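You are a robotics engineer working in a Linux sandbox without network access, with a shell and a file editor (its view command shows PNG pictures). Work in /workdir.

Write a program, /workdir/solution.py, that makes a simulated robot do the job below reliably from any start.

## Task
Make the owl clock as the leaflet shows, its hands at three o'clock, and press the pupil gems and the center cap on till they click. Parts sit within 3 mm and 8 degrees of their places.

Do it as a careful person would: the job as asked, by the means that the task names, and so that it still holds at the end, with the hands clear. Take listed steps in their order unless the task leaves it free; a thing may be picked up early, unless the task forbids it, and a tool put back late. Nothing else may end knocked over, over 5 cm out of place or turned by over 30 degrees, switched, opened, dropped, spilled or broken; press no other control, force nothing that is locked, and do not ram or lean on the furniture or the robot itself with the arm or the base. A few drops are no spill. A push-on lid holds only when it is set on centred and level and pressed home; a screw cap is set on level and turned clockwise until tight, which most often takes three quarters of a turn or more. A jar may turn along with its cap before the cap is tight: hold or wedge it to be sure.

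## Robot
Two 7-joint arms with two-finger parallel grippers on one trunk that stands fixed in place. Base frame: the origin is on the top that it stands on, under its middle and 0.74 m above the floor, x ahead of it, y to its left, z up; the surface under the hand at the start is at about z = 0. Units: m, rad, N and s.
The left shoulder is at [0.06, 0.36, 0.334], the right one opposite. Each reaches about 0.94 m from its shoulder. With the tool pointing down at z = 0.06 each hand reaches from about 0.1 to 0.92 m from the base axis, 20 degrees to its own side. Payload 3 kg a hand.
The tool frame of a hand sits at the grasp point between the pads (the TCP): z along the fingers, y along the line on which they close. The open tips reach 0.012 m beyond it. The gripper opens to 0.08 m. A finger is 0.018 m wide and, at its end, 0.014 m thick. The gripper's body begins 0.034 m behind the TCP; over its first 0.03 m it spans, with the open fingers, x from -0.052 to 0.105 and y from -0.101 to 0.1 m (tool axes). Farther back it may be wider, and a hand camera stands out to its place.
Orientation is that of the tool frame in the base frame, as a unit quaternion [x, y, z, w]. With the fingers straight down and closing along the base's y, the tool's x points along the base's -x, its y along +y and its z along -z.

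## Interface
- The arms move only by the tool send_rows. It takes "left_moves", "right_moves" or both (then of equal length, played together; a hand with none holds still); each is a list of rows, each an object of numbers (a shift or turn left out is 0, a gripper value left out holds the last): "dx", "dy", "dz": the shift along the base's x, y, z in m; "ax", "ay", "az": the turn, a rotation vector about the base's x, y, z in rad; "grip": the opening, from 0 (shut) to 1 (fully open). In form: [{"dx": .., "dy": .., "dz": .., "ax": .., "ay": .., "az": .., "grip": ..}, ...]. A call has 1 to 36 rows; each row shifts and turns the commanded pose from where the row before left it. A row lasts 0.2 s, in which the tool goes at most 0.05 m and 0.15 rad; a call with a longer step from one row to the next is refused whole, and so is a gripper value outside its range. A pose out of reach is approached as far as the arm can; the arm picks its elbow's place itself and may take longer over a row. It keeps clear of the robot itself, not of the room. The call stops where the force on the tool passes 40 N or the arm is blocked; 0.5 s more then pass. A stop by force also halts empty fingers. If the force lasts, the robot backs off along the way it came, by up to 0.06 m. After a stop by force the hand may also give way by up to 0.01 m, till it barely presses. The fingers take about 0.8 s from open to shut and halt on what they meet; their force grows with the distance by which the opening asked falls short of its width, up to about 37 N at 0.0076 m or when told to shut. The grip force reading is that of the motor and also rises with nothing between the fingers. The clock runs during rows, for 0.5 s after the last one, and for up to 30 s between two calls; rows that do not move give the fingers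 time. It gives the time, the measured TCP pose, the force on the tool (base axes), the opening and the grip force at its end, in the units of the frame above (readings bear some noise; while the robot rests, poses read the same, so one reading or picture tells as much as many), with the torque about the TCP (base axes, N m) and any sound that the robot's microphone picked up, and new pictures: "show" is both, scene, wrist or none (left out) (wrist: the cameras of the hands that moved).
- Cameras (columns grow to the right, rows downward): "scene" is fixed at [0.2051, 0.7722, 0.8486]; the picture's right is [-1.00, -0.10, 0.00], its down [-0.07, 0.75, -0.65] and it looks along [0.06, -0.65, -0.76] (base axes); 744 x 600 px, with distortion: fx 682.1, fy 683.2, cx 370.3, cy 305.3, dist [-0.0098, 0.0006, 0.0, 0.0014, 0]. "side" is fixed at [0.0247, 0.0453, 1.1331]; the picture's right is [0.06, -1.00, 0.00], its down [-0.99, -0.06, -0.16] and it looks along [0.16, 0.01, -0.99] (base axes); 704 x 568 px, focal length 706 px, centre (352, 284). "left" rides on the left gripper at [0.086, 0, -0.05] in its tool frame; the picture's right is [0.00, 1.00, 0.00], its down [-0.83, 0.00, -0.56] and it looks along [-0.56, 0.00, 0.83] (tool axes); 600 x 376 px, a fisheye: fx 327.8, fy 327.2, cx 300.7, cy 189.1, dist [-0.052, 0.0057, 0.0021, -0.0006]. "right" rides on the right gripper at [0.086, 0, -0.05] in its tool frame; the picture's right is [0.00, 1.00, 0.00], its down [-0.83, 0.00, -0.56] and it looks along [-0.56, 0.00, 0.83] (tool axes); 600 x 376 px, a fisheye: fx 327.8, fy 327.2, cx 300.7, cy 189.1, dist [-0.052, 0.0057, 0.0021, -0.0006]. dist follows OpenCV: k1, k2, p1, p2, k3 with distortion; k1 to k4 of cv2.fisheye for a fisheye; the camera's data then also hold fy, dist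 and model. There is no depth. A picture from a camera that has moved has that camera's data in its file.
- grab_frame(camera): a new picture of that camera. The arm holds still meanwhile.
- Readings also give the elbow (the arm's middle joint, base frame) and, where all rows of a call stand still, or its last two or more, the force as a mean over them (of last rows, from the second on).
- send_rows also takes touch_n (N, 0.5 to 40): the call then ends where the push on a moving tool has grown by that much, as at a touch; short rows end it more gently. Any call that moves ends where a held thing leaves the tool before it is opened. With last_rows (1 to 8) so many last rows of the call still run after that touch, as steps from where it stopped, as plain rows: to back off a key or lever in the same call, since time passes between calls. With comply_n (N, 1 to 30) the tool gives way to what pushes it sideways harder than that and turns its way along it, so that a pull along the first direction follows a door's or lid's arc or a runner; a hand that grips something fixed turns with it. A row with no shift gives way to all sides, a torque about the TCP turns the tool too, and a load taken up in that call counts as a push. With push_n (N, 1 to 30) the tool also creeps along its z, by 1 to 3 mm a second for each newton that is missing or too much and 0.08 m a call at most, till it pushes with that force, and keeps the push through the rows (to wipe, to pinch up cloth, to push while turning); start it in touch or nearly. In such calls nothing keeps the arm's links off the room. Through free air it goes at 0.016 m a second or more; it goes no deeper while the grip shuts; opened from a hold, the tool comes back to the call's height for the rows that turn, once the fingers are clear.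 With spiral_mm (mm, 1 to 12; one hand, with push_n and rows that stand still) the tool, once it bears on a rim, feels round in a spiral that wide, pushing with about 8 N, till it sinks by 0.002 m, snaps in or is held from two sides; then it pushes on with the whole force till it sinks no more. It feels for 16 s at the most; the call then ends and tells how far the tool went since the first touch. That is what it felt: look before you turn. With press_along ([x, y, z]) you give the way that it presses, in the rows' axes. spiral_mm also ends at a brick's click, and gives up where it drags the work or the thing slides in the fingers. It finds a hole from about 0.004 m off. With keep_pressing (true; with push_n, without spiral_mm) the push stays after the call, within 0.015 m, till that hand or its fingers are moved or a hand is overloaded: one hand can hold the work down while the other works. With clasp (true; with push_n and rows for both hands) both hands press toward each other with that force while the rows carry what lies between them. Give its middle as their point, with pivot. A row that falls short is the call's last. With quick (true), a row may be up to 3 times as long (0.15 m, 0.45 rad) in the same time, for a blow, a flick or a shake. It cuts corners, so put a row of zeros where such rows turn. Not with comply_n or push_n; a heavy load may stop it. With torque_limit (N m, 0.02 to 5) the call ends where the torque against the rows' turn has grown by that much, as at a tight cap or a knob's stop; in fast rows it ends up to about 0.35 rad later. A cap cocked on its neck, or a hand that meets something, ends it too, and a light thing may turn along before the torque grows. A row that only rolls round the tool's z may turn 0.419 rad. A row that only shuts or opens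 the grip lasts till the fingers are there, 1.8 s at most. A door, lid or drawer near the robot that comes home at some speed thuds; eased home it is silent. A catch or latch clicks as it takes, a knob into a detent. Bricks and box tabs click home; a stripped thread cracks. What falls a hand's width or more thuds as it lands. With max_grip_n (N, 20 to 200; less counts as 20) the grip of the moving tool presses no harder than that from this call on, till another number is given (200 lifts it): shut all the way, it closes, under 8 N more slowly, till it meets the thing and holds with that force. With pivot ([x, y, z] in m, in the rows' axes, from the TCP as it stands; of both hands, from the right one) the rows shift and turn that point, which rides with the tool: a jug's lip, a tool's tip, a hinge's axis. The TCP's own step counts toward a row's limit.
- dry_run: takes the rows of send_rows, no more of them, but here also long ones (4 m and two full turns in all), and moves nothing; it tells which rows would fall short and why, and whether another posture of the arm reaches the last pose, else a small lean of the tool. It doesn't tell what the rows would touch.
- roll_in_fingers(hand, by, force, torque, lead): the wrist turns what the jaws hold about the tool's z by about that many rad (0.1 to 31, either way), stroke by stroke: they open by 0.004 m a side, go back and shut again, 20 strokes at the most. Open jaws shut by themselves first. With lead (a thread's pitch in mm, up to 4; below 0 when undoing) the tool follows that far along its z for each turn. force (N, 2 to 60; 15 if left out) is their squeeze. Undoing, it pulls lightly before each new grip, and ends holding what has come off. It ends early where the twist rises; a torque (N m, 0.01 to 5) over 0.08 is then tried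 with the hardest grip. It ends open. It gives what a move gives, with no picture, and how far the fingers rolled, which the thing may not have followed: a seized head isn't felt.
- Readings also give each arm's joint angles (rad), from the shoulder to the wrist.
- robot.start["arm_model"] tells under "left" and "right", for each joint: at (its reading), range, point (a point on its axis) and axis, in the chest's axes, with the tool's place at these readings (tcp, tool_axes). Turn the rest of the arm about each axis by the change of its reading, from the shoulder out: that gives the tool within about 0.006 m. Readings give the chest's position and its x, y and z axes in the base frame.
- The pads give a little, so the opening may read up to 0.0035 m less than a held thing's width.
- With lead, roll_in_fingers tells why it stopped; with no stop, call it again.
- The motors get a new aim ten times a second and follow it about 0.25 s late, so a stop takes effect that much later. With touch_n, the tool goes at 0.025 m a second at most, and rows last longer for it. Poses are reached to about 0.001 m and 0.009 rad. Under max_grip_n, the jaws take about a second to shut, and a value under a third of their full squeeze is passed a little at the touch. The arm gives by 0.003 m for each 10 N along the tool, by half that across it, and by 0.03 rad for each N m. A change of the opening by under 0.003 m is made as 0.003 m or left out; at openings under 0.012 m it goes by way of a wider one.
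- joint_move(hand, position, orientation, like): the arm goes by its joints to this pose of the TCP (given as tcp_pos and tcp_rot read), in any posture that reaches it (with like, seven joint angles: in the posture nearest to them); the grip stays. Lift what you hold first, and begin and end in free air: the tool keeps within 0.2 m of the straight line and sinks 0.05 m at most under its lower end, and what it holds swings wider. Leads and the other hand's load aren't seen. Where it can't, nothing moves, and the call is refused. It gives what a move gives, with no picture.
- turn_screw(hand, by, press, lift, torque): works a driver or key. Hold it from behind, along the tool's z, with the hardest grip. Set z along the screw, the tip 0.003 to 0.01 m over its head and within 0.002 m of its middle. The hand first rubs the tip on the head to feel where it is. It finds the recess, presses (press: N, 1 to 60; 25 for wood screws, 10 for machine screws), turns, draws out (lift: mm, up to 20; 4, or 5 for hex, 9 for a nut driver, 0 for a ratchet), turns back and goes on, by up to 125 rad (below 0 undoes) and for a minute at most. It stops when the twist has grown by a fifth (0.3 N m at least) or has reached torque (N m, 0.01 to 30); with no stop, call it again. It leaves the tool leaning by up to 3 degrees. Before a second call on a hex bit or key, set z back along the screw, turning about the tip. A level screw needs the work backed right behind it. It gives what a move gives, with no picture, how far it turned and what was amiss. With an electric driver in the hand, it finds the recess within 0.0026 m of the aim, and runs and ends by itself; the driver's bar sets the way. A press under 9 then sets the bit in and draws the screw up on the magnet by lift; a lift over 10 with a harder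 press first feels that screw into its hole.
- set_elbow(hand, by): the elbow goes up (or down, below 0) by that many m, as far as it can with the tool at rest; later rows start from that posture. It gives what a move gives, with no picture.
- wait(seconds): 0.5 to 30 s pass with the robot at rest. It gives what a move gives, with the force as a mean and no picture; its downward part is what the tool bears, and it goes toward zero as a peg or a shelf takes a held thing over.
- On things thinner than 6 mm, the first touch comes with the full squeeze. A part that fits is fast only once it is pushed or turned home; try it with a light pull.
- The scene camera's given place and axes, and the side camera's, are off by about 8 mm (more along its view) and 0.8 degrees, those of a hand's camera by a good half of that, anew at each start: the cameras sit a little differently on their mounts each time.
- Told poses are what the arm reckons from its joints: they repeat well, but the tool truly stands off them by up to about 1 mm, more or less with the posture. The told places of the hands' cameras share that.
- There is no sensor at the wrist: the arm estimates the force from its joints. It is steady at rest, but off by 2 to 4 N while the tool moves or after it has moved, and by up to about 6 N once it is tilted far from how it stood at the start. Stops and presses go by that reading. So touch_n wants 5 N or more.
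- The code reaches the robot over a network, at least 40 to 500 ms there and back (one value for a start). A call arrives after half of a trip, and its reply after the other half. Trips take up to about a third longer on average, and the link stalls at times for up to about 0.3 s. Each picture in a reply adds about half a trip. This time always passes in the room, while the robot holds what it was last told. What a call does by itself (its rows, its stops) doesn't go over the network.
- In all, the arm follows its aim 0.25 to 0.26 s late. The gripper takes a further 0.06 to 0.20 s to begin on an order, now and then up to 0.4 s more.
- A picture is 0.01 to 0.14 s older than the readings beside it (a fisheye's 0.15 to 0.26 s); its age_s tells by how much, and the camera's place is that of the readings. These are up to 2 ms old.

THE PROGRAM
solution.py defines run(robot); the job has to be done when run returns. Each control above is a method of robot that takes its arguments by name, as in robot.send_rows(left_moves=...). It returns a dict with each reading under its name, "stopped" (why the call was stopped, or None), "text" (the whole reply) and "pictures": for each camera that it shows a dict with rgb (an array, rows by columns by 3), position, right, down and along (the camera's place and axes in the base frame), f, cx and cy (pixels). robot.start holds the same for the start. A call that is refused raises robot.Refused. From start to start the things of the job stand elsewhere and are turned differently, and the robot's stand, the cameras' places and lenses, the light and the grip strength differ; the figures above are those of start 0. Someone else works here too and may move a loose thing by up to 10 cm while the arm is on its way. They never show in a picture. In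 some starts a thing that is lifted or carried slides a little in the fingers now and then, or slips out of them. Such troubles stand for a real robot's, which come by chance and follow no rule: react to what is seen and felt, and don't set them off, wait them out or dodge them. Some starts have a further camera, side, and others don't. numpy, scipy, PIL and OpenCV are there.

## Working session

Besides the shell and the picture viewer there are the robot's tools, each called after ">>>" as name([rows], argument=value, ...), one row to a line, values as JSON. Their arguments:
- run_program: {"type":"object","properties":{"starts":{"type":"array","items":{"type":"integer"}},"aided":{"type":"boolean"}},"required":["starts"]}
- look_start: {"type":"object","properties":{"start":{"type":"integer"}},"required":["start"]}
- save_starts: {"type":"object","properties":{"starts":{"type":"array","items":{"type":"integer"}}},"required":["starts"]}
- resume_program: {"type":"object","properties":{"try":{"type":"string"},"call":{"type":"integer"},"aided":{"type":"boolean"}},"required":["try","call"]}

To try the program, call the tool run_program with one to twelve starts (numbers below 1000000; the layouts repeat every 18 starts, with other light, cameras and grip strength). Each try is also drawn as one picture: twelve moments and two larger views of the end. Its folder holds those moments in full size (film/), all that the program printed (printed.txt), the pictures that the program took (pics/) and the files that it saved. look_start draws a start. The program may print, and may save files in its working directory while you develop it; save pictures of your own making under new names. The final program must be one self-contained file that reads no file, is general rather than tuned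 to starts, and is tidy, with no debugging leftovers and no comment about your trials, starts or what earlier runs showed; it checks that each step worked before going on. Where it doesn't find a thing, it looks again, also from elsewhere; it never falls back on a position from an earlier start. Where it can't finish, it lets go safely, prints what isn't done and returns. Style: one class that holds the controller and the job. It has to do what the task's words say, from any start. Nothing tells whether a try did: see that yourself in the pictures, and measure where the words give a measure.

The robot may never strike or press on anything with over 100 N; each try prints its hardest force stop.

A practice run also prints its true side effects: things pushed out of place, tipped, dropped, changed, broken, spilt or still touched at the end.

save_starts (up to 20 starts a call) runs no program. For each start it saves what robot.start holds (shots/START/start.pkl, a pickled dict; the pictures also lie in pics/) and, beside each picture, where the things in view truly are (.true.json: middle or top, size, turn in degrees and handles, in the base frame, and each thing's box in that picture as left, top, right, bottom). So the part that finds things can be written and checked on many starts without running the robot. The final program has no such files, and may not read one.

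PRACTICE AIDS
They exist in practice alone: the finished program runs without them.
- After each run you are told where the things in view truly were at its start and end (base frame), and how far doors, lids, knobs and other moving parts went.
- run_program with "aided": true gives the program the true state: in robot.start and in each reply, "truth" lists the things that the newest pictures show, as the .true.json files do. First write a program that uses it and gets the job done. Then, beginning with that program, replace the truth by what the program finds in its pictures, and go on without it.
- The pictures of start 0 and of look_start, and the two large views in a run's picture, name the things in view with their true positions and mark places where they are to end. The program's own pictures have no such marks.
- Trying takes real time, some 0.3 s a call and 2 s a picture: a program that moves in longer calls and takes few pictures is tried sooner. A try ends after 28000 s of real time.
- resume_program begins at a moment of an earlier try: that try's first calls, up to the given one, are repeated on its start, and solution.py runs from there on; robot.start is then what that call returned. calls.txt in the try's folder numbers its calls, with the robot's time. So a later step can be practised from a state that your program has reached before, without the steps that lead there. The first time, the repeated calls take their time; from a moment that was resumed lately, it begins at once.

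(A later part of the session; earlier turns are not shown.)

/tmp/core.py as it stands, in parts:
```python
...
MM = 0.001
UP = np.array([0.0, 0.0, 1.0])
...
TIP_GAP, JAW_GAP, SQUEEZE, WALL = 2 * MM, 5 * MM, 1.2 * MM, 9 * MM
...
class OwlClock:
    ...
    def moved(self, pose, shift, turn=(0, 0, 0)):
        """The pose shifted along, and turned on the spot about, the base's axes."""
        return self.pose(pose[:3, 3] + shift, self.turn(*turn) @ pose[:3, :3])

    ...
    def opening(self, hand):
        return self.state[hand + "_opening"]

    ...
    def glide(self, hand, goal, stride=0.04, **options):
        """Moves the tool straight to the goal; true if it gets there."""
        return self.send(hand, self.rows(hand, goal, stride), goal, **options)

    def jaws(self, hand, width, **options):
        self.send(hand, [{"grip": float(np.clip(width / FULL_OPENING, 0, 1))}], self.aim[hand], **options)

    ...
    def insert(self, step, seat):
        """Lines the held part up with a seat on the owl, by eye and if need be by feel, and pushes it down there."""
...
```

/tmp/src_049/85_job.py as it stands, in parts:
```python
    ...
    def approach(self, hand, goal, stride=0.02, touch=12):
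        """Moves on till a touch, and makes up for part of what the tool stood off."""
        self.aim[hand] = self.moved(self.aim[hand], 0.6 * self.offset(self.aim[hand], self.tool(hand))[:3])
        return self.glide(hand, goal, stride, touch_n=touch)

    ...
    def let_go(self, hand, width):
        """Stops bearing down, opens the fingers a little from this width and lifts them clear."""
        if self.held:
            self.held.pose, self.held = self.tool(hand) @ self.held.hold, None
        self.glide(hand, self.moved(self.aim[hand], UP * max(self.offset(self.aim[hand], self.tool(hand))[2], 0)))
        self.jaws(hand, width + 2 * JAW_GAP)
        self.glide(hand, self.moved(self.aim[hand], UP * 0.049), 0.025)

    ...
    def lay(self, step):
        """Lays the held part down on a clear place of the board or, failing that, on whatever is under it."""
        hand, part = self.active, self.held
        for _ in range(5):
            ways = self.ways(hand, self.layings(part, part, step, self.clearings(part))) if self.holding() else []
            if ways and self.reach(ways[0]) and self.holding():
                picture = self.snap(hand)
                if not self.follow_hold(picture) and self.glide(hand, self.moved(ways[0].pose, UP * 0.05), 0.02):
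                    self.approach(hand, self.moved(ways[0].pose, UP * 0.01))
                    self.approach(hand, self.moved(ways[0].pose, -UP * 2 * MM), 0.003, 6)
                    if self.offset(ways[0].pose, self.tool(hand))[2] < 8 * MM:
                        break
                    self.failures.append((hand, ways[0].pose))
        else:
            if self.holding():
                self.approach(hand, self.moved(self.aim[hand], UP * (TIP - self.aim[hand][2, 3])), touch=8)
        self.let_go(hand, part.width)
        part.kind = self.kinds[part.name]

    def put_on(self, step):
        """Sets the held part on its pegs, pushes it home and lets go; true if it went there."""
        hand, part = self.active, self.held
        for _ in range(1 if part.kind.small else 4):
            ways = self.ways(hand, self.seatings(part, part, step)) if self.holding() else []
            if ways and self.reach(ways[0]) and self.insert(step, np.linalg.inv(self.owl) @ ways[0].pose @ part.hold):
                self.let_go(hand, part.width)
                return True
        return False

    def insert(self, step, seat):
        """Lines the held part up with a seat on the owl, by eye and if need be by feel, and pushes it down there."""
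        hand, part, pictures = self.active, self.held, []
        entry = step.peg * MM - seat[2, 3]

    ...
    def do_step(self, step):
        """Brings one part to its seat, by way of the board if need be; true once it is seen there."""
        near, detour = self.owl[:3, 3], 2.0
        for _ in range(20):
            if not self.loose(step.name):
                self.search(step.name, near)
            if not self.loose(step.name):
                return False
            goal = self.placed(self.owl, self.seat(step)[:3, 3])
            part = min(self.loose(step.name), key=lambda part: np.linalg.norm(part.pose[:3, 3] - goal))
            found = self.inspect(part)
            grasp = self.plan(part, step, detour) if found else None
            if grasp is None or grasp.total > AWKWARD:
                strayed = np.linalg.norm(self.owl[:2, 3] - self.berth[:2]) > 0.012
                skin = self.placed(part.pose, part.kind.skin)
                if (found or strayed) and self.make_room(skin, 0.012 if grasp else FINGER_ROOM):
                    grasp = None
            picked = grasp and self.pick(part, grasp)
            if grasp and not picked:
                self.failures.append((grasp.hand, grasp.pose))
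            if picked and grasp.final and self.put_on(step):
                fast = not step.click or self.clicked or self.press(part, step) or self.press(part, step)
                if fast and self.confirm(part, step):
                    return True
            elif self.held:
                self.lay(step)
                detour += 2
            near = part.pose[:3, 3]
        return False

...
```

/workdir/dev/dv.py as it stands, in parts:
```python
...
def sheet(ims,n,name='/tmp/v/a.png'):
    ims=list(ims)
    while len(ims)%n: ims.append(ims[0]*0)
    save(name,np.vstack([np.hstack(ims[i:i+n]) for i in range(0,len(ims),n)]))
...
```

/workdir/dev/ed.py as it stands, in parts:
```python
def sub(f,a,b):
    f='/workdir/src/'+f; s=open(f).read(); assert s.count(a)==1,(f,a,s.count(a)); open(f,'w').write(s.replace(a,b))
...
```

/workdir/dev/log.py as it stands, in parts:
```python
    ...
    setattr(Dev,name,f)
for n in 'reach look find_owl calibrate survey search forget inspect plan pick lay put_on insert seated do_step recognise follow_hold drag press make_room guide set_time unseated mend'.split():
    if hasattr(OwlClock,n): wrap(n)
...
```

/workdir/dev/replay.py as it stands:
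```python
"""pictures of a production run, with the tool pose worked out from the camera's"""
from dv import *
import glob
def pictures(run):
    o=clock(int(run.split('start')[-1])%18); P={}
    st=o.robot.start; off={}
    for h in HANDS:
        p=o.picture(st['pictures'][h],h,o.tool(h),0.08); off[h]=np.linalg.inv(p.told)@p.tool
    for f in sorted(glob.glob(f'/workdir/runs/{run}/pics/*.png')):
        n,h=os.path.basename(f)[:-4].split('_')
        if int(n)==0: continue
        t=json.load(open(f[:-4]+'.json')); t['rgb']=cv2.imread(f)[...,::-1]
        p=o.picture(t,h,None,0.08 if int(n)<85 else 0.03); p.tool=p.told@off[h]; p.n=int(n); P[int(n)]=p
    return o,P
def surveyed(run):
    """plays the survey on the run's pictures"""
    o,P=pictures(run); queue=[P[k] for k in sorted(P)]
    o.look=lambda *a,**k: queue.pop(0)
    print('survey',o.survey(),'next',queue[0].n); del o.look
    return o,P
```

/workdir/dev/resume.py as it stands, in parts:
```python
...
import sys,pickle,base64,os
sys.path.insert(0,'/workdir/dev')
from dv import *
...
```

View /tmp/v/a.png

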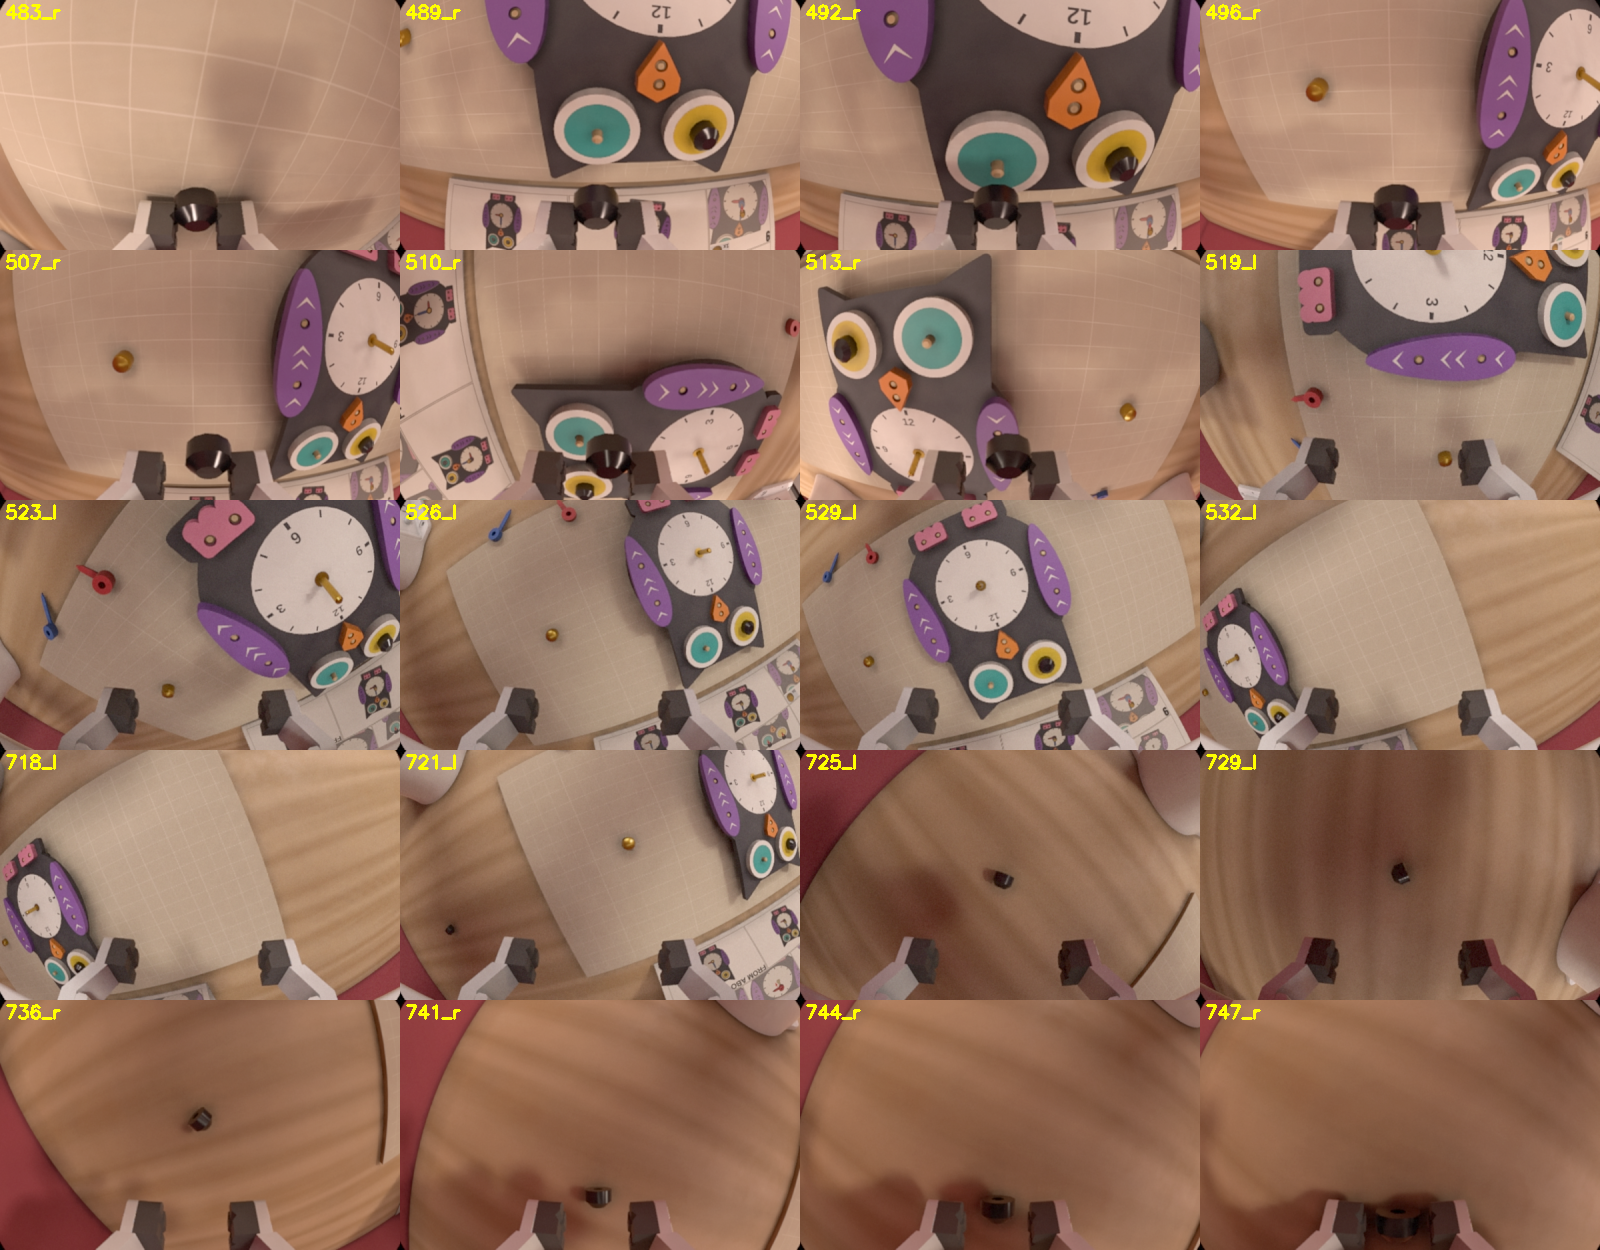

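```bash
cd /workdir && cat > /tmp/t2.py <<'EOF'
import sys; sys.path.insert(0,'/workdir/dev')
from replay import *
ims=[]
for n in ('480_right','483_right','489_right','492_right','496_right','507_right','510_right','513_right'):
    im=cv2.imread(f'/workdir/runs/051_start185/pics/{n}.png')[...,::-1][256:376,220:380]; im=cv2.resize((255*(im/255)**0.55).astype(np.uint8),(400,300),interpolation=cv2.INTER_CUBIC)
    cv2.putText(im,n[:5],(5,18),0,0.6,(255,255,0),2); ims.append(im)
os.system('rm -f /tmp/v/a.png'); sheet(ims,4)
EOF
python3 /tmp/t2.py; grep -n "" runs/051_start185/calls.txt | sed -n 478,506p | cut -d: -f2- | cut -c1-150
```

```text
478 650.3 s joint_move
479 651.4 s wait
480 651.6 s grab_frame
481 655.2 s joint_move
482 656.3 s wait
483 656.5 s grab_frame
484 661.0 s joint_move
485 662.2 s wait
486 662.3 s grab_frame
487 666.3 s joint_move
488 667.5 s wait
489 667.6 s grab_frame
490 671.1 s joint_move
491 672.3 s wait
492 672.4 s grab_frame
493 676.0 s joint_move
494 677.1 s wait
495 677.2 s grab_frame
496 681.3 s joint_move
497 682.4 s wait
498 682.6 s grab_frame
499 685.6 s joint_move
500 686.7 s wait
501 686.8 s grab_frame
502 691.6 s joint_move
503 692.8 s wait
504 693.0 s grab_frame
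505 695.7 s joint_move
506 696.9 s wait
```

View /tmp/v/a.png

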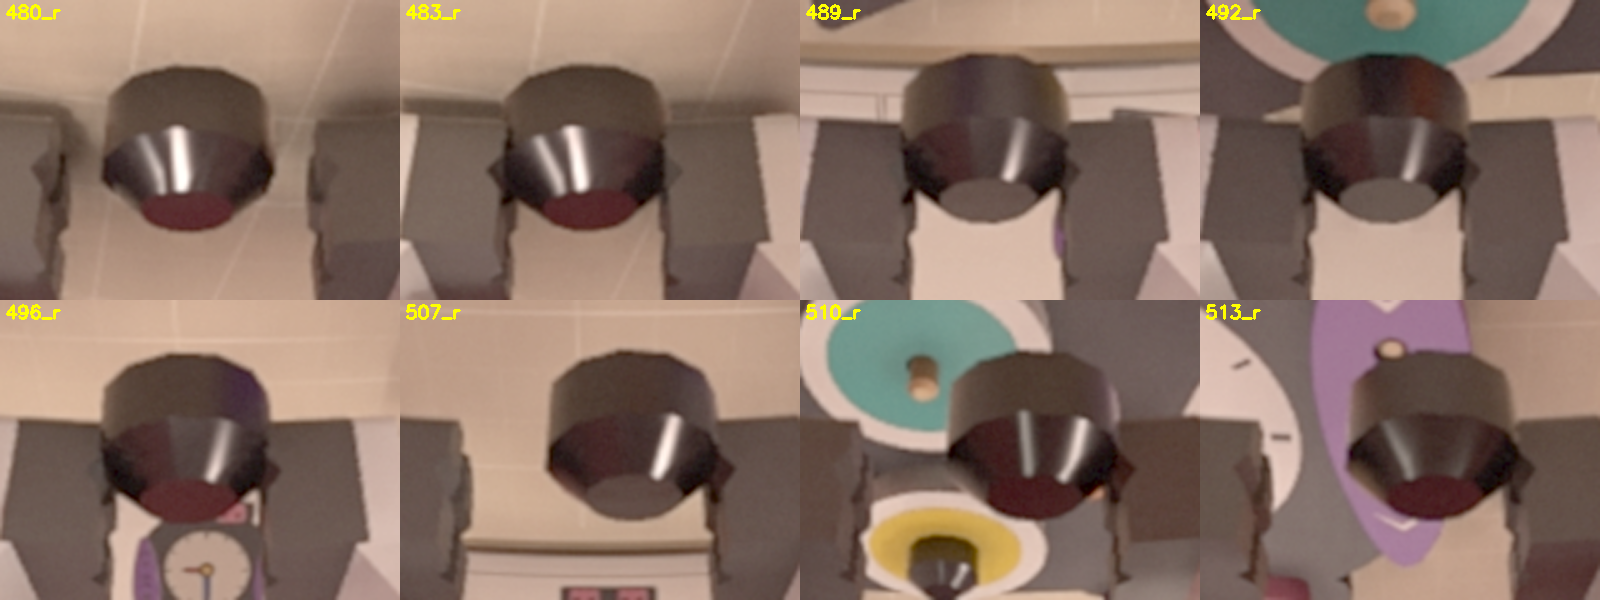

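```bash
cd /workdir && python3 - <<'EOF'
import glob,os
P=sorted(os.path.basename(f) for f in glob.glob('runs/051_start185/pics/*.png') if not os.path.basename(f).startswith('000'))
L=[l.split() for l in open('runs/051_start185/calls.txt')]
G=[l for l in L if l[3]=='grab_frame']; print(len(P),len(G))
for p,g in zip(P,G):
    if p[:3] in('492','496','507','510'): print(p,g)
k=[g for p,g in zip(P,G) if p[:3]=='496'][0]; k=int(k[0])
for l in L[k-1:k+11]: print(l)
EOF
```

```text
222 222
492_right.png ['462', '620.5', 's', 'grab_frame']
496_right.png ['465', '626.4', 's', 'grab_frame']
507_right.png ['471', '638.0', 's', 'grab_frame']
510_right.png ['474', '642.4', 's', 'grab_frame']
['465', '626.4', 's', 'grab_frame']
['466', '630.4', 's', 'joint_move']
['467', '632.5', 's', 'joint_move']
['468', '634.5', 's', 'joint_move']
['469', '636.7', 's', 'joint_move']
['470', '637.9', 's', 'wait']
['471', '638.0', 's', 'grab_frame']
['472', '641.1', 's', 'joint_move']
['473', '642.3', 's', 'wait']
['474', '642.4', 's', 'grab_frame']
['475', '645.9', 's', 'joint_move']
['476', '647.0', 's', 'wait']
```

```bash
cd /workdir && python3 - <<'EOF'
import glob,os
P=sorted(int(os.path.basename(f).split('_')[0]) for f in glob.glob('runs/051_start185/pics/*.png') if not os.path.basename(f).startswith('000'))
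L=[l.split() for l in open('runs/051_start185/calls.txt')]
G=[l for l in L if l[3]=='grab_frame']
k=int([g for p,g in zip(P,G) if p==496][0][0])
for l in L[k-1:k+11]: print(*l)
EOF
```

```text
449 602.9 s grab_frame
450 604.2 s send_rows
451 606.5 s send_rows
452 608.2 s send_rows
453 609.1 s send_rows
454 610.5 s send_rows
455 611.6 s send_rows
456 613.5 s send_rows
457 614.7 s joint_move
458 615.8 s wait
459 616.0 s grab_frame
460 619.2 s joint_move
```

```bash
cd /workdir && cat > solution.py <<'EOF'
def run(robot):
    def go(tag,rows,**k):
        r=robot.send_rows(right_moves=rows,**k); print(tag,r['stopped'],r['right_tcp_pos'][2],r['right_opening'],r['right_ft_force']); return r
    def snap(): robot.wait(seconds=0.5); robot.grab_frame(camera='right')
    snap()
    r=go('shut',[{'grip':0}]); snap()
    if r['right_opening']>0.004:
        go('down',[{'dz':-0.02}]*2,touch_n=12); go('down',[{'dz':-0.003}]*4,touch_n=6)
        go('open',[{'grip':0.0284/0.08}]); snap()
        go('wipe',[{'dz':-0.001}]*2,touch_n=6); snap()
        go('up',[{'dz':0.025}]*2); snap()
        go('shut',[{'grip':0}])
EOF
```

```text
(no output)
```

>>> resume_program(try="051_start185", call=455)

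```text
start 185: the program ran to its end; ended at 628 s after 17 calls; force stops 0; side effects: none; picture: runs/052_start185/film.png
truly, at the start (base frame, m): owl clock body middle [0.325, 0.08, 0.036], turned -90.0 degrees; owl wing middle [0.439, 0.335, 0.014], turned 89.0 degrees; yellow eye disc middle [0.429, -0.072, 0.014], turned 125.0 degrees; owl foot middle [0.035, 0.223, 0.005], turned -54.0 degrees; owl wing middle [0.377, -0.233, 0.014], turned -157.0 degrees; teal eye disc middle [0.424, 0.256, 0.014], turned -7.0 degrees; owl foot middle [0.138, 0.24, 0.005], turned -41.0 degrees; owl beak middle [0.362, -0.115, 0.014], turned 178.0 degrees; hour hand middle [0.178, -0.049, 0.014], turned 102.0 degrees; minute hand middle [0.153, -0.135, 0.01], turned 50.0 degrees; pupil gem middle [0.31, 0.225, 0.016], turned -90.0 degrees; pupil gem middle [0.272, 0.269, 0.016], turned 77.0 degrees; center cap middle [0.32, -0.125, 0.016], turned -90.0 degrees; owl clock leaflet middle [0.596, 0.064, 0.133], turned -90.0 degrees; beige project board middle [0.325, 0.08, 0.005], turned -90.0 degrees
truly, at the end (base frame, m): owl clock body middle [0.325, 0.079, 0.036], turned -90.0 degrees; owl wing middle [0.301, 0.154, 0.039], turned -92.0 degrees; yellow eye disc middle [0.399, 0.113, 0.039], turned 166.0 degrees; owl foot middle [0.214, 0.049, 0.039], turned -90.0 degrees; owl wing middle [0.301, 0.004, 0.039], turned -88.0 degrees; teal eye disc middle [0.4, 0.045, 0.039], turned -90.0 degrees; owl foot middle [0.214, 0.108, 0.039], turned -91.0 degrees; owl beak middle [0.362, 0.079, 0.039], turned -90.0 degrees; hour hand middle [0.178, -0.049, 0.014], turned 102.0 degrees; minute hand middle [0.152, -0.135, 0.01], turned 50.0 degrees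; pupil gem middle [0.399, 0.113, 0.05], turned -167.0 degrees; pupil gem middle [0.331, -0.061, 0.016], turned 160.0 degrees; center cap middle [0.32, -0.125, 0.016], turned -90.0 degrees; beige project board middle [0.325, 0.08, 0.005], turned -90.0 degrees; owl clock leaflet middle [0.596, 0.064, 0.133], turned -90.0 degrees
shut None 0.0726 0.0165 [-0.4, -1.2, 0.1]
down None 0.033 0.0165 [0.9, -0.8, 0.1]
down stopped in row 4 (right hand): the force on the tool changed by as much as was asked; the commanded pose now lies on the row's line, as far along as the tool got 0.0243 0.0165 [0.1, -1.0, 1.4]
open None 0.0242 0.0286 [0.2, -1.2, 0.8]
wipe None 0.0217 0.0286 [0.2, -1.3, 1.3]
up None 0.072 0.0286 [0.4, -1.2, 0.4]
shut None 0.0718 0.0 [0.4, -1.3, 0.5]
```

```bash
cd /workdir && cat > /tmp/e.py <<'EOF'
import sys; sys.path.insert(0,'/workdir/dev')
from ed import *
f='85_job.py'
sub(f,'''        self.let_go(hand, part.width)
        part.kind = self.kinds[part.name]
''','''        self.let_go(hand, part.width)
        self.wipe_off(hand, part.width)
        part.kind = self.kinds[part.name]

    def wipe_off(self, hand, width):
        """Feels whether a part that was let go clings to a finger; if so, sets it down again and wipes it off."""
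        above = self.aim[hand]
        for _ in range(3):
            self.jaws(hand, 0)
            if self.opening(hand) < 4 * MM:
                break
            self.approach(hand, self.moved(above, -UP * 0.035))
            self.approach(hand, self.moved(above, -UP * 0.052), 0.003, 6)
            self.jaws(hand, width + 2 * JAW_GAP)
            self.approach(hand, self.moved(self.aim[hand], -UP * 2 * MM), MM, 6)
            self.glide(hand, above, 0.025)
''')
sub(f,'''            if grasp and not picked:
                self.failures.append((grasp.hand, grasp.pose))
''','''            if found and not picked:
                self.failures.append((grasp.hand, grasp.pose) if grasp else (self.active, self.aim[self.active]))
''')
EOF
python3 /tmp/e.py && sed -i 's/ guide set_time/ guide wipe_off set_time/' dev/log.py && ./build.sh dev/log.py && cat dev/brief.sh
```

```text
#!/bin/bash
# short view of a run's log
grep -E "SLIP|PLAN|PICK.*False|LAY|PUT_ON|INSERT.*False|SEATED.*False|DO_STEP.*False|REFUSED|REACH|SEARCH|FORGET|FIND_OWL|DRAG|PRESS|FOLLOW|spira|heard|snap|thud|FELL|MAKE_ROOM.*True|GUIDE|MEND|Error|INSPECT.*False|blocked|left the|40 N" $1/log.txt | sed -e 's/  */ /g' | cut -c1-${2:-170}
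```

>>> run_program(starts=[200,201,202,203,204,205,206,207,208,209,210,211])

```text
start 200: the program ran to its end; ended at 843 s after 594 calls; force stops 0; side effects: none; picture: runs/053_start200/film.png
truly, at the start (base frame, m): owl clock body middle [0.325, -0.02, 0.036], turned -90.0 degrees; owl wing middle [0.41, 0.304, 0.014], turned 81.0 degrees; yellow eye disc middle [0.424, -0.212, 0.014], turned -73.0 degrees; owl foot middle [0.167, 0.212, 0.014], turned 143.0 degrees; owl wing middle [0.298, -0.348, 0.014], turned 53.0 degrees; teal eye disc middle [0.432, 0.159, 0.014], turned -172.0 degrees; owl foot middle [0.159, 0.094, 0.012], turned 19.0 degrees; owl beak middle [0.355, -0.183, 0.014], turned 41.0 degrees; hour hand middle [0.119, -0.113, 0.005], turned -23.0 degrees; minute hand middle [0.212, -0.249, 0.014], turned -113.0 degrees; pupil gem middle [0.285, 0.109, 0.016], turned 163.0 degrees; pupil gem middle [0.305, 0.148, 0.016], turned -166.0 degrees; center cap middle [0.32, -0.225, 0.016], turned -90.0 degrees; owl clock leaflet middle [0.595, -0.02, 0.133], turned -90.0 degrees; beige project board middle [0.325, -0.02, 0.005], turned -90.0 degrees
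truly, at the end (base frame, m): owl clock body middle [0.326, -0.021, 0.036], turned -90.0 degrees; owl wing middle [0.301, 0.054, 0.039], turned -92.0 degrees; yellow eye disc middle [0.4, 0.013, 0.039], turned -17.0 degrees; owl foot middle [0.214, 0.009, 0.039], turned -90.0 degrees; owl wing middle [0.301, -0.096, 0.039], turned -88.0 degrees; teal eye disc middle [0.4, -0.055, 0.039], turned 128.0 degrees; owl foot middle [0.214, -0.05, 0.039], turned -89.0 degrees; owl beak middle [0.363, -0.021, 0.039], turned -90.0 degrees; hour hand middle [0.291, -0.032, 0.04], turned 180.0 degrees; minute hand middle [0.308, -0.021, 0.049], turned -91.0 degrees; pupil gem middle [0.4, 0.013, 0.05], turned 78.0 degrees; pupil gem middle [0.4, -0.055, 0.05], turned 123.0 degrees; center cap middle [0.291, -0.021, 0.061], turned -5.0 degrees
The owl clock is made.

start 201: the program ran to its end; ended at 1025 s after 625 calls; force stops 0; side effects: none; picture: runs/053_start201/film.png
truly, at the start (base frame, m): owl clock body middle [0.325, -0.02, 0.036], turned -90.0 degrees; owl wing middle [0.288, 0.295, 0.014], turned 133.0 degrees; yellow eye disc middle [0.395, -0.177, 0.014], turned -85.0 degrees; owl foot middle [0.166, -0.074, 0.014], turned -21.0 degrees; owl wing middle [0.422, -0.324, 0.014], turned -171.0 degrees; teal eye disc middle [0.442, 0.173, 0.014], turned 99.0 degrees; owl foot middle [0.261, 0.211, 0.014], turned 134.0 degrees; owl beak middle [0.319, -0.171, 0.014], turned -70.0 degrees; hour hand middle [0.223, -0.14, 0.014], turned -108.0 degrees; minute hand middle [0.245, -0.309, 0.014], turned -13.0 degrees; pupil gem middle [0.29, 0.121, 0.016], turned -76.0 degrees; pupil gem middle [0.31, 0.18, 0.016], turned -90.0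 degrees; center cap middle [0.375, -0.234, 0.016], turned 45.0 degrees; owl clock leaflet middle [0.599, 0.059, 0.133], turned -90.0 degrees; beige project board middle [0.325, -0.02, 0.005], turned -90.0 degrees
truly, at the end (base frame, m): owl clock body middle [0.326, -0.019, 0.036], turned -90.0 degrees; owl wing middle [0.301, 0.057, 0.039], turned -92.0 degrees; yellow eye disc middle [0.4, 0.015, 0.039], turned -14.0 degrees; owl foot middle [0.214, 0.012, 0.039], turned -90.0 degrees; owl wing middle [0.301, -0.094, 0.039], turned -88.0 degrees; teal eye disc middle [0.4, -0.053, 0.039], turned 24.0 degrees; owl foot middle [0.214, -0.048, 0.039], turned -90.0 degrees; owl beak middle [0.362, -0.019, 0.039], turned -90.0 degrees; hour hand middle [0.291, -0.029, 0.04], turned 180.0 degrees; minute hand middle [0.308, -0.019, 0.049], turned -90.0 degrees; pupil gem middle [0.4, 0.015, 0.05], turned -154.0 degrees; pupil gem middle [0.4, -0.053, 0.05], turned -158.0 degrees; center cap middle [0.291, -0.019, 0.061], turned 111.0 degrees
The owl clock is made.

start 202: the program ran to its end; ended at 928 s after 640 calls; force stops 0; side effects: none; picture: runs/053_start202/film.png
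truly, at the start (base frame, m): owl clock body middle [0.325, -0.02, 0.036], turned -90.0 degrees; owl wing middle [0.382, 0.271, 0.014], turned -48.0 degrees; yellow eye disc middle [0.43, -0.177, 0.014], turned 34.0 degrees; owl foot middle [0.162, -0.124, 0.013], turned -169.0 degrees; owl wing middle [0.374, -0.35, 0.014], turned 171.0 degrees; teal eye disc middle [0.375, 0.12, 0.014], turned -65.0 degrees; owl foot middle [0.199, 0.189, 0.014], turned -123.0 degrees; owl beak middle [0.319, -0.17, 0.014], turned -70.0 degrees; hour hand middle [0.206, -0.166, 0.014], turned -98.0 degrees; minute hand middle [0.172, -0.223, 0.014], turned 173.0 degrees; pupil gem middle [0.276, 0.098, 0.016], turned -41.0 degrees; pupil gem middle [0.311, 0.134, 0.016], turned 86.0 degrees; center cap middle [0.32, -0.225, 0.016], turned -90.0 degrees; owl clock leaflet middle [0.595, -0.02, 0.133], turned -90.0 degrees; beige project board middle [0.325, -0.02, 0.005], turned -90.0 degrees
truly, at the end (base frame, m): owl clock body middle [0.325, -0.021, 0.036], turned -90.0 degrees; owl wing middle [0.301, 0.055, 0.039], turned -92.0 degrees; yellow eye disc middle [0.4, 0.013, 0.039], turned 134.0 degrees; owl foot middle [0.214, -0.051, 0.039], turned -90.0 degrees; owl wing middle [0.301, -0.096, 0.039], turned -88.0 degrees; teal eye disc middle [0.4, -0.054, 0.039], turned -81.0 degrees; owl foot middle [0.214, 0.009, 0.039], turned -90.0 degrees; owl beak middle [0.362, -0.02, 0.039], turned -90.0 degrees; hour hand middle [0.291, -0.031, 0.04], turned -179.0 degrees; minute hand middle [0.308, -0.021, 0.049], turned -89.0 degrees; pupil gem middle [0.4, -0.054, 0.05], turned -112.0 degrees; pupil gem middle [0.399, 0.014, 0.05], turned 29.0 degrees; center cap middle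 [0.291, -0.021, 0.061], turned 1.0 degrees
The owl clock is made.

start 203: the program ran to its end; ended at 951 s after 687 calls; force stops 0; side effects: none; picture: runs/053_start203/film.png
truly, at the start (base frame, m): owl clock body middle [0.325, 0.08, 0.036], turned -90.0 degrees; owl wing middle [0.439, 0.335, 0.014], turned 89.0 degrees; yellow eye disc middle [0.429, -0.072, 0.014], turned 125.0 degrees; owl foot middle [0.035, 0.223, 0.005], turned -54.0 degrees; owl wing middle [0.377, -0.233, 0.014], turned -157.0 degrees; teal eye disc middle [0.424, 0.256, 0.014], turned -7.0 degrees; owl foot middle [0.138, 0.24, 0.005], turned -41.0 degrees; owl beak middle [0.362, -0.115, 0.014], turned 178.0 degrees; hour hand middle [0.178, -0.049, 0.014], turned 102.0 degrees; minute hand middle [0.153, -0.135, 0.01], turned 50.0 degrees; pupil gem middle [0.31, 0.225, 0.016], turned -90.0 degrees; pupil gem middle [0.272, 0.269, 0.016], turned 77.0 degrees; center cap middle [0.32, -0.125, 0.016], turned -90.0 degrees; owl clock leaflet middle [0.596, 0.064, 0.133], turned -90.0 degrees; beige project board middle [0.325, 0.08, 0.005], turned -90.0 degrees
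truly, at the end (base frame, m): owl clock body middle [0.324, 0.081, 0.036], turned -90.0 degrees; owl wing middle [0.3, 0.157, 0.039], turned -92.0 degrees; yellow eye disc middle [0.399, 0.114, 0.039], turned 156.0 degrees; owl foot middle [0.213, 0.052, 0.039], turned -90.0 degrees; owl wing middle [0.299, 0.006, 0.039], turned -88.0 degrees; teal eye disc middle [0.398, 0.047, 0.039], turned -90.0 degrees; owl foot middle [0.213, 0.112, 0.039], turned -90.0 degrees; owl beak middle [0.361, 0.081, 0.039], turned -90.0 degrees; hour hand middle [0.289, 0.071, 0.04], turned 180.0 degrees; minute hand middle [0.307, 0.081, 0.049], turned -91.0 degrees; pupil gem middle [0.399, 0.115, 0.05], turned -124.0 degrees; pupil gem middle [0.398, 0.047, 0.05], turned 155.0 degrees; center cap middle [0.29, 0.081, 0.061], turned -53.0 degrees
The owl clock is made.

start 204: the program ran to its end; ended at 1145 s after 696 calls; force stops 0; side effects: none; picture: runs/053_start204/film.png
truly, at the start (base frame, m): owl clock body middle [0.325, -0.02, 0.036], turned -90.0 degrees; owl wing middle [0.337, 0.29, 0.014], turned 0.0 degrees; yellow eye disc middle [0.435, -0.222, 0.014], turned -13.0 degrees; owl foot middle [0.246, 0.315, 0.012], turned -162.0 degrees; owl wing middle [0.416, -0.35, 0.014], turned -26.0 degrees; teal eye disc middle [0.405, 0.186, 0.014], turned 83.0 degrees; owl foot middle [0.174, 0.247, 0.014], turned 30.0 degrees; owl beak middle [0.319, -0.17, 0.014], turned -70.0 degrees; hour hand middle [0.127, -0.138, 0.005], turned -124.0 degrees; minute hand middle [0.08, -0.247, 0.005], turned 117.0 degrees; pupil gem middle [0.305, 0.099, 0.016], turned -19.0 degrees; pupil gem middle [0.274, 0.159, 0.016], turned 126.0 degrees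; center cap middle [0.336, -0.233, 0.016], turned -49.0 degrees; owl clock leaflet middle [0.595, -0.02, 0.133], turned -90.0 degrees; beige project board middle [0.325, -0.02, 0.005], turned -90.0 degrees
truly, at the end (base frame, m): owl clock body middle [0.325, -0.018, 0.036], turned -90.0 degrees; owl wing middle [0.301, 0.058, 0.039], turned -92.0 degrees; yellow eye disc middle [0.4, 0.015, 0.039], turned 17.0 degrees; owl foot middle [0.214, -0.047, 0.039], turned -90.0 degrees; owl wing middle [0.3, -0.093, 0.039], turned -88.0 degrees; teal eye disc middle [0.399, -0.052, 0.039], turned 68.0 degrees; owl foot middle [0.214, 0.013, 0.039], turned -91.0 degrees; owl beak middle [0.361, -0.018, 0.039], turned -90.0 degrees; hour hand middle [0.291, -0.028, 0.04], turned 179.0 degrees; minute hand middle [0.308, -0.018, 0.049], turned -91.0 degrees; pupil gem middle [0.4, 0.016, 0.05], turned 51.0 degrees; pupil gem middle [0.399, -0.052, 0.05], turned 56.0 degrees; center cap middle [0.29, -0.017, 0.061], turned 19.0 degrees
The owl clock is made.

start 205: the program ran to its end; ended at 914 s after 655 calls; force stops 0; side effects: none; picture: runs/053_start205/film.png
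truly, at the start (base frame, m): owl clock body middle [0.325, -0.02, 0.036], turned -90.0 degrees; owl wing middle [0.379, 0.315, 0.013], turned 158.0 degrees; yellow eye disc middle [0.448, -0.215, 0.014], turned 29.0 degrees; owl foot middle [0.235, 0.276, 0.014], turned -142.0 degrees; owl wing middle [0.338, -0.336, 0.014], turned 106.0 degrees; teal eye disc middle [0.371, 0.144, 0.014], turned 154.0 degrees; owl foot middle [0.166, 0.231, 0.014], turned -33.0 degrees; owl beak middle [0.408, -0.141, 0.014], turned 93.0 degrees; hour hand middle [0.154, -0.147, 0.01], turned 64.0 degrees; minute hand middle [0.171, -0.24, 0.014], turned 17.0 degrees; pupil gem middle [0.295, 0.143, 0.016], turned 147.0 degrees; pupil gem middle [0.31, 0.18, 0.016], turned -90.0 degrees; center cap middle [0.32, -0.225, 0.016], turned -90.0 degrees; owl clock leaflet middle [0.595, -0.02, 0.133], turned -90.0 degrees
truly, at the end (base frame, m): owl clock body middle [0.325, -0.023, 0.036], turned -92.0 degrees; owl wing middle [0.302, 0.053, 0.039], turned -93.0 degrees; yellow eye disc middle [0.4, 0.009, 0.039], turned 50.0 degrees; owl foot middle [0.213, -0.05, 0.039], turned -91.0 degrees; owl wing middle [0.298, -0.097, 0.039], turned -90.0 degrees; teal eye disc middle [0.399, -0.059, 0.039], turned 52.0 degrees; owl foot middle [0.215, 0.01, 0.039], turned -92.0 degrees; owl beak middle [0.362, -0.024, 0.039], turned -91.0 degrees; hour hand middle [0.29, -0.033, 0.04], turned 178.0 degrees; minute hand middle [0.308, -0.022, 0.049], turned -91.0 degrees; pupil gem middle [0.4, 0.009, 0.05], turned 77.0 degrees; pupil gem middle [0.398, -0.059, 0.05], turned -176.0 degrees; center cap middle [0.29, -0.022, 0.061], turned -24.0 degrees
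The owl clock is made.

start 206: the program ran to its end; ended at 860 s after 682 calls; force stops 0; side effects: none; picture: runs/053_start206/film.png
truly, at the start (base frame, m): owl clock body middle [0.325, -0.02, 0.036], turned -90.0 degrees; owl wing middle [0.297, 0.316, 0.013], turned -12.0 degrees; yellow eye disc middle [0.4, -0.195, 0.014], turned -90.0 degrees; owl foot middle [0.129, 0.107, 0.005], turned -78.0 degrees; owl wing middle [0.347, -0.338, 0.014], turned 125.0 degrees; teal eye disc middle [0.414, 0.199, 0.014], turned -63.0 degrees; owl foot middle [0.208, 0.27, 0.014], turned 65.0 degrees; owl beak middle [0.465, -0.172, 0.014], turned 128.0 degrees; hour hand middle [0.152, -0.177, 0.01], turned 71.0 degrees; minute hand middle [0.163, -0.245, 0.013], turned -153.0 degrees; pupil gem middle [0.294, 0.116, 0.016], turned -169.0 degrees; pupil gem middle [0.278, 0.154, 0.016], turned -126.0 degrees; center cap middle [0.32, -0.225, 0.016], turned -90.0 degrees; owl clock leaflet middle [0.599, -0.025, 0.133], turned -90.0 degrees; beige project board middle [0.325, -0.02, 0.005], turned -90.0 degrees
truly, at the end (base frame, m): owl clock body middle [0.326, -0.024, 0.036], turned -91.0 degrees; owl wing middle [0.302, 0.052, 0.039], turned -93.0 degrees; yellow eye disc middle [0.401, 0.01, 0.039], turned 172.0 degrees; owl foot middle [0.215, 0.009, 0.039], turned -91.0 degrees; owl wing middle [0.3, -0.098, 0.039], turned -89.0 degrees; teal eye disc middle [0.4, -0.059, 0.039], turned -163.0 degrees; owl foot middle [0.214, -0.052, 0.039], turned -91.0 degrees; owl beak middle [0.363, -0.024, 0.039], turned -91.0 degrees; hour hand middle [0.29, -0.033, 0.04], turned 178.0 degrees; minute hand middle [0.308, -0.023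, 0.049], turned -92.0 degrees; pupil gem middle [0.4, 0.01, 0.05], turned 109.0 degrees; pupil gem middle [0.399, -0.058, 0.05], turned 159.0 degrees; center cap middle [0.291, -0.023, 0.061], turned -21.0 degrees
The owl clock is made.

start 207: the program ran to its end; ended at 865 s after 648 calls; force stops 0; side effects: none; picture: runs/053_start207/film.png
truly, at the start (base frame, m): owl clock body middle [0.325, 0.08, 0.036], turned -90.0 degrees; owl wing middle [0.424, 0.394, 0.014], turned -29.0 degrees; yellow eye disc middle [0.394, -0.074, 0.014], turned 6.0 degrees; owl foot middle [0.262, 0.204, 0.014], turned 14.0 degrees; owl wing middle [0.417, -0.181, 0.014], turned -6.0 degrees; teal eye disc middle [0.39, 0.217, 0.014], turned -166.0 degrees; owl foot middle [0.137, 0.205, 0.005], turned 138.0 degrees; owl beak middle [0.319, -0.071, 0.014], turned -70.0 degrees; hour hand middle [0.164, -0.053, 0.014], turned 105.0 degrees; minute hand middle [0.077, -0.094, 0.005], turned 40.0 degrees; pupil gem middle [0.31, 0.225, 0.016], turned -90.0 degrees; pupil gem middle [0.303, 0.304, 0.016], turned 38.0 degrees; center cap middle [0.32, -0.125, 0.016], turned -90.0 degrees; owl clock leaflet middle [0.6, 0.077, 0.133], turned -91.0 degrees; beige project board middle [0.325, 0.08, 0.005], turned -90.0 degrees
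truly, at the end (base frame, m): owl clock body middle [0.325, 0.08, 0.036], turned -90.0 degrees; owl wing middle [0.3, 0.156, 0.039], turned -92.0 degrees; yellow eye disc middle [0.399, 0.114, 0.039], turned 72.0 degrees; owl foot middle [0.214, 0.111, 0.039], turned -90.0 degrees; owl wing middle [0.299, 0.005, 0.039], turned -88.0 degrees; teal eye disc middle [0.398, 0.046, 0.039], turned 110.0 degrees; owl foot middle [0.213, 0.051, 0.039], turned -90.0 degrees; owl beak middle [0.361, 0.08, 0.039], turned -90.0 degrees; hour hand middle [0.29, 0.07, 0.04], turned -180.0 degrees; minute hand middle [0.308, 0.08, 0.049], turned -91.0 degrees; pupil gem middle [0.399, 0.114, 0.05], turned -170.0 degrees; pupil gem middle [0.399, 0.046, 0.05], turned 150.0 degrees; center cap middle [0.29, 0.081, 0.061], turned -68.0 degrees
The owl clock is made.

start 208: the program ran to its end; ended at 831 s after 648 calls; force stops 0; side effects: none; picture: runs/053_start208/film.png
truly, at the start (base frame, m): owl clock body middle [0.325, -0.02, 0.036], turned -90.0 degrees; owl wing middle [0.387, 0.273, 0.014], turned -132.0 degrees; yellow eye disc middle [0.441, -0.219, 0.014], turned -166.0 degrees; owl foot middle [0.115, 0.147, 0.005], turned -76.0 degrees; owl wing middle [0.38, -0.31, 0.014], turned 116.0 degrees; teal eye disc middle [0.422, 0.136, 0.014], turned -128.0 degrees; owl foot middle [0.23, 0.254, 0.014], turned 167.0 degrees; owl beak middle [0.319, -0.17, 0.014], turned -70.0 degrees; hour hand middle [0.061, -0.168, 0.005], turned 103.0 degrees; minute hand middle [0.272, -0.229, 0.014], turned -150.0 degrees; pupil gem middle [0.31, 0.125, 0.016], turned -90.0 degrees; pupil gem middle [0.281, 0.165, 0.016], turned 28.0 degrees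; center cap middle [0.34, -0.219, 0.016], turned -94.0 degrees; owl clock leaflet middle [0.595, -0.02, 0.133], turned -90.0 degrees; beige project board middle [0.325, -0.02, 0.005], turned -90.0 degrees
truly, at the end (base frame, m): owl clock body middle [0.295, -0.004, 0.036], turned -109.0 degrees; owl wing middle [0.248, -0.068, 0.039], turned -107.0 degrees; yellow eye disc middle [0.377, 0.004, 0.039], turned -150.0 degrees; owl foot middle [0.2, 0.06, 0.039], turned -109.0 degrees; owl wing middle [0.297, 0.075, 0.039], turned -111.0 degrees; teal eye disc middle [0.355, -0.06, 0.039], turned -174.0 degrees; owl foot middle [0.18, 0.003, 0.039], turned -107.0 degrees; owl beak middle [0.33, -0.016, 0.039], turned -109.0 degrees; hour hand middle [0.259, -0.003, 0.04], turned 158.0 degrees; minute hand middle [0.279, 0.001, 0.049], turned -108.0 degrees; pupil gem middle [0.377, 0.004, 0.05], turned -154.0 degrees; pupil gem middle [0.355, -0.06, 0.05], turned -57.0 degrees; center cap middle [0.263, 0.007, 0.061], turned -40.0 degrees
The owl clock is made.

start 209: the program ran to its end; ended at 758 s after 556 calls; force stops 0; side effects: none; picture: runs/053_start209/film.png
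truly, at the start (base frame, m): owl clock body middle [0.325, -0.02, 0.036], turned -90.0 degrees; owl wing middle [0.294, 0.278, 0.014], turned 23.0 degrees; yellow eye disc middle [0.4, -0.195, 0.014], turned -90.0 degrees; owl foot middle [0.074, 0.162, 0.005], turned -37.0 degrees; owl wing middle [0.36, -0.325, 0.014], turned 68.0 degrees; teal eye disc middle [0.403, 0.125, 0.014], turned -87.0 degrees; owl foot middle [0.257, 0.186, 0.014], turned -146.0 degrees; owl beak middle [0.46, -0.188, 0.014], turned -92.0 degrees; hour hand middle [0.219, -0.15, 0.014], turned -177.0 degrees; minute hand middle [0.189, -0.25, 0.014], turned -43.0 degrees; pupil gem middle [0.31, 0.125, 0.016], turned -90.0 degrees; pupil gem middle [0.31, 0.18, 0.016], turned -90.0 degrees; center cap middle [0.328, -0.192, 0.016], turned -141.0 degrees; owl clock leaflet middle [0.595, -0.02, 0.133], turned -90.0 degrees
truly, at the end (base frame, m): owl clock body middle [0.323, -0.02, 0.036], turned -90.0 degrees; owl wing middle [0.298, 0.055, 0.039], turned -92.0 degrees; yellow eye disc middle [0.398, 0.014, 0.039], turned -165.0 degrees; owl foot middle [0.212, -0.05, 0.039], turned -90.0 degrees; owl wing middle [0.299, -0.095, 0.039], turned -88.0 degrees; teal eye disc middle [0.398, -0.054, 0.039], turned 179.0 degrees; owl foot middle [0.212, 0.01, 0.039], turned -90.0 degrees; owl beak middle [0.36, -0.02, 0.039], turned -90.0 degrees; hour hand middle [0.289, -0.031, 0.04], turned 180.0 degrees; minute hand middle [0.306, -0.02, 0.049], turned -89.0 degrees; pupil gem middle [0.398, 0.014, 0.05], turned -157.0 degrees; pupil gem middle [0.398, -0.054, 0.05], turned -160.0 degrees; center cap middle [0.289, -0.02, 0.061], turned -67.0 degrees
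The owl clock is made.

start 210: the program ran to its end; ended at 732 s after 573 calls; force stops 0; side effects: none; picture: runs/053_start210/film.png
truly, at the start (base frame, m): owl clock body middle [0.325, 0.18, 0.036], turned -90.0 degrees; owl wing middle [0.343, 0.457, 0.014], turned 89.0 degrees; yellow eye disc middle [0.442, 0.022, 0.014], turned -32.0 degrees; owl foot middle [0.112, 0.073, 0.005], turned 98.0 degrees; owl wing middle [0.401, -0.138, 0.014], turned 139.0 degrees; teal eye disc middle [0.437, 0.353, 0.014], turned -148.0 degrees; owl foot middle [0.166, 0.177, 0.014], turned -125.0 degrees; owl beak middle [0.319, 0.03, 0.014], turned -70.0 degrees; hour hand middle [0.204, 0.025, 0.014], turned -120.0 degrees; minute hand middle [0.162, -0.063, 0.014], turned 19.0 degrees; pupil gem middle [0.273, 0.363, 0.016], turned -56.0 degrees; pupil gem middle [0.31, 0.38, 0.016], turned -90.0 degrees; center cap middle [0.32, -0.025, 0.016], turned -90.0 degrees; owl clock leaflet middle [0.595, 0.18, 0.133], turned -90.0 degrees
truly, at the end (base frame, m): owl clock body middle [0.324, 0.179, 0.036], turned -90.0 degrees; owl wing middle [0.3, 0.255, 0.039], turned -92.0 degrees; yellow eye disc middle [0.399, 0.214, 0.039], turned -41.0 degrees; owl foot middle [0.213, 0.151, 0.039], turned -90.0 degrees; owl wing middle [0.299, 0.104, 0.039], turned -89.0 degrees; teal eye disc middle [0.398, 0.145, 0.039], turned 138.0 degrees; owl foot middle [0.213, 0.211, 0.039], turned -91.0 degrees; owl beak middle [0.361, 0.18, 0.039], turned -90.0 degrees; hour hand middle [0.289, 0.169, 0.04], turned 180.0 degrees; minute hand middle [0.307, 0.18, 0.049], turned -90.0 degrees; pupil gem middle [0.398, 0.145, 0.05], turned -35.0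 degrees; pupil gem middle [0.399, 0.213, 0.05], turned -26.0 degrees; center cap middle [0.29, 0.18, 0.061], turned -134.0 degrees
The owl clock is made.

start 211: the program ran to its end; ended at 827 s after 626 calls; force stops 0; side effects: none; picture: runs/053_start211/film.png
truly, at the start (base frame, m): owl clock body middle [0.325, -0.02, 0.036], turned -90.0 degrees; owl wing middle [0.405, 0.322, 0.012], turned 169.0 degrees; yellow eye disc middle [0.436, -0.155, 0.014], turned 89.0 degrees; owl foot middle [0.146, 0.015, 0.005], turned 173.0 degrees; owl wing middle [0.432, -0.308, 0.014], turned -34.0 degrees; teal eye disc middle [0.316, 0.174, 0.014], turned -131.0 degrees; owl foot middle [0.179, 0.229, 0.014], turned 36.0 degrees; owl beak middle [0.319, -0.171, 0.014], turned -70.0 degrees; hour hand middle [0.15, -0.074, 0.009], turned 98.0 degrees; minute hand middle [0.252, -0.169, 0.014], turned 146.0 degrees; pupil gem middle [0.288, 0.112, 0.016], turned 140.0 degrees; pupil gem middle [0.303, 0.27, 0.016], turned 109.0 degrees; center cap middle [0.32, -0.225, 0.016], turned -90.0 degrees; owl clock leaflet middle [0.595, -0.02, 0.133], turned -90.0 degrees; beige project board middle [0.325, -0.02, 0.005], turned -90.0 degrees
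truly, at the end (base frame, m): owl clock body middle [0.322, -0.019, 0.036], turned -89.0 degrees; owl wing middle [0.297, 0.056, 0.039], turned -91.0 degrees; yellow eye disc middle [0.396, 0.016, 0.039], turned 120.0 degrees; owl foot middle [0.211, 0.01, 0.039], turned -89.0 degrees; owl wing middle [0.298, -0.095, 0.039], turned -87.0 degrees; teal eye disc middle [0.397, -0.052, 0.039], turned 125.0 degrees; owl foot middle [0.211, -0.051, 0.039], turned -89.0 degrees; owl beak middle [0.359, -0.019, 0.039], turned -89.0 degrees; hour hand middle [0.288, -0.03, 0.04], turned -180.0 degrees; minute hand middle [0.305, -0.019, 0.049], turned -90.0 degrees; pupil gem middle [0.396, 0.016, 0.05], turned 86.0 degrees; pupil gem middle [0.397, -0.052, 0.05], turned -159.0 degrees; center cap middle [0.288, -0.019, 0.061], turned -22.0 degrees
The owl clock is made.
```

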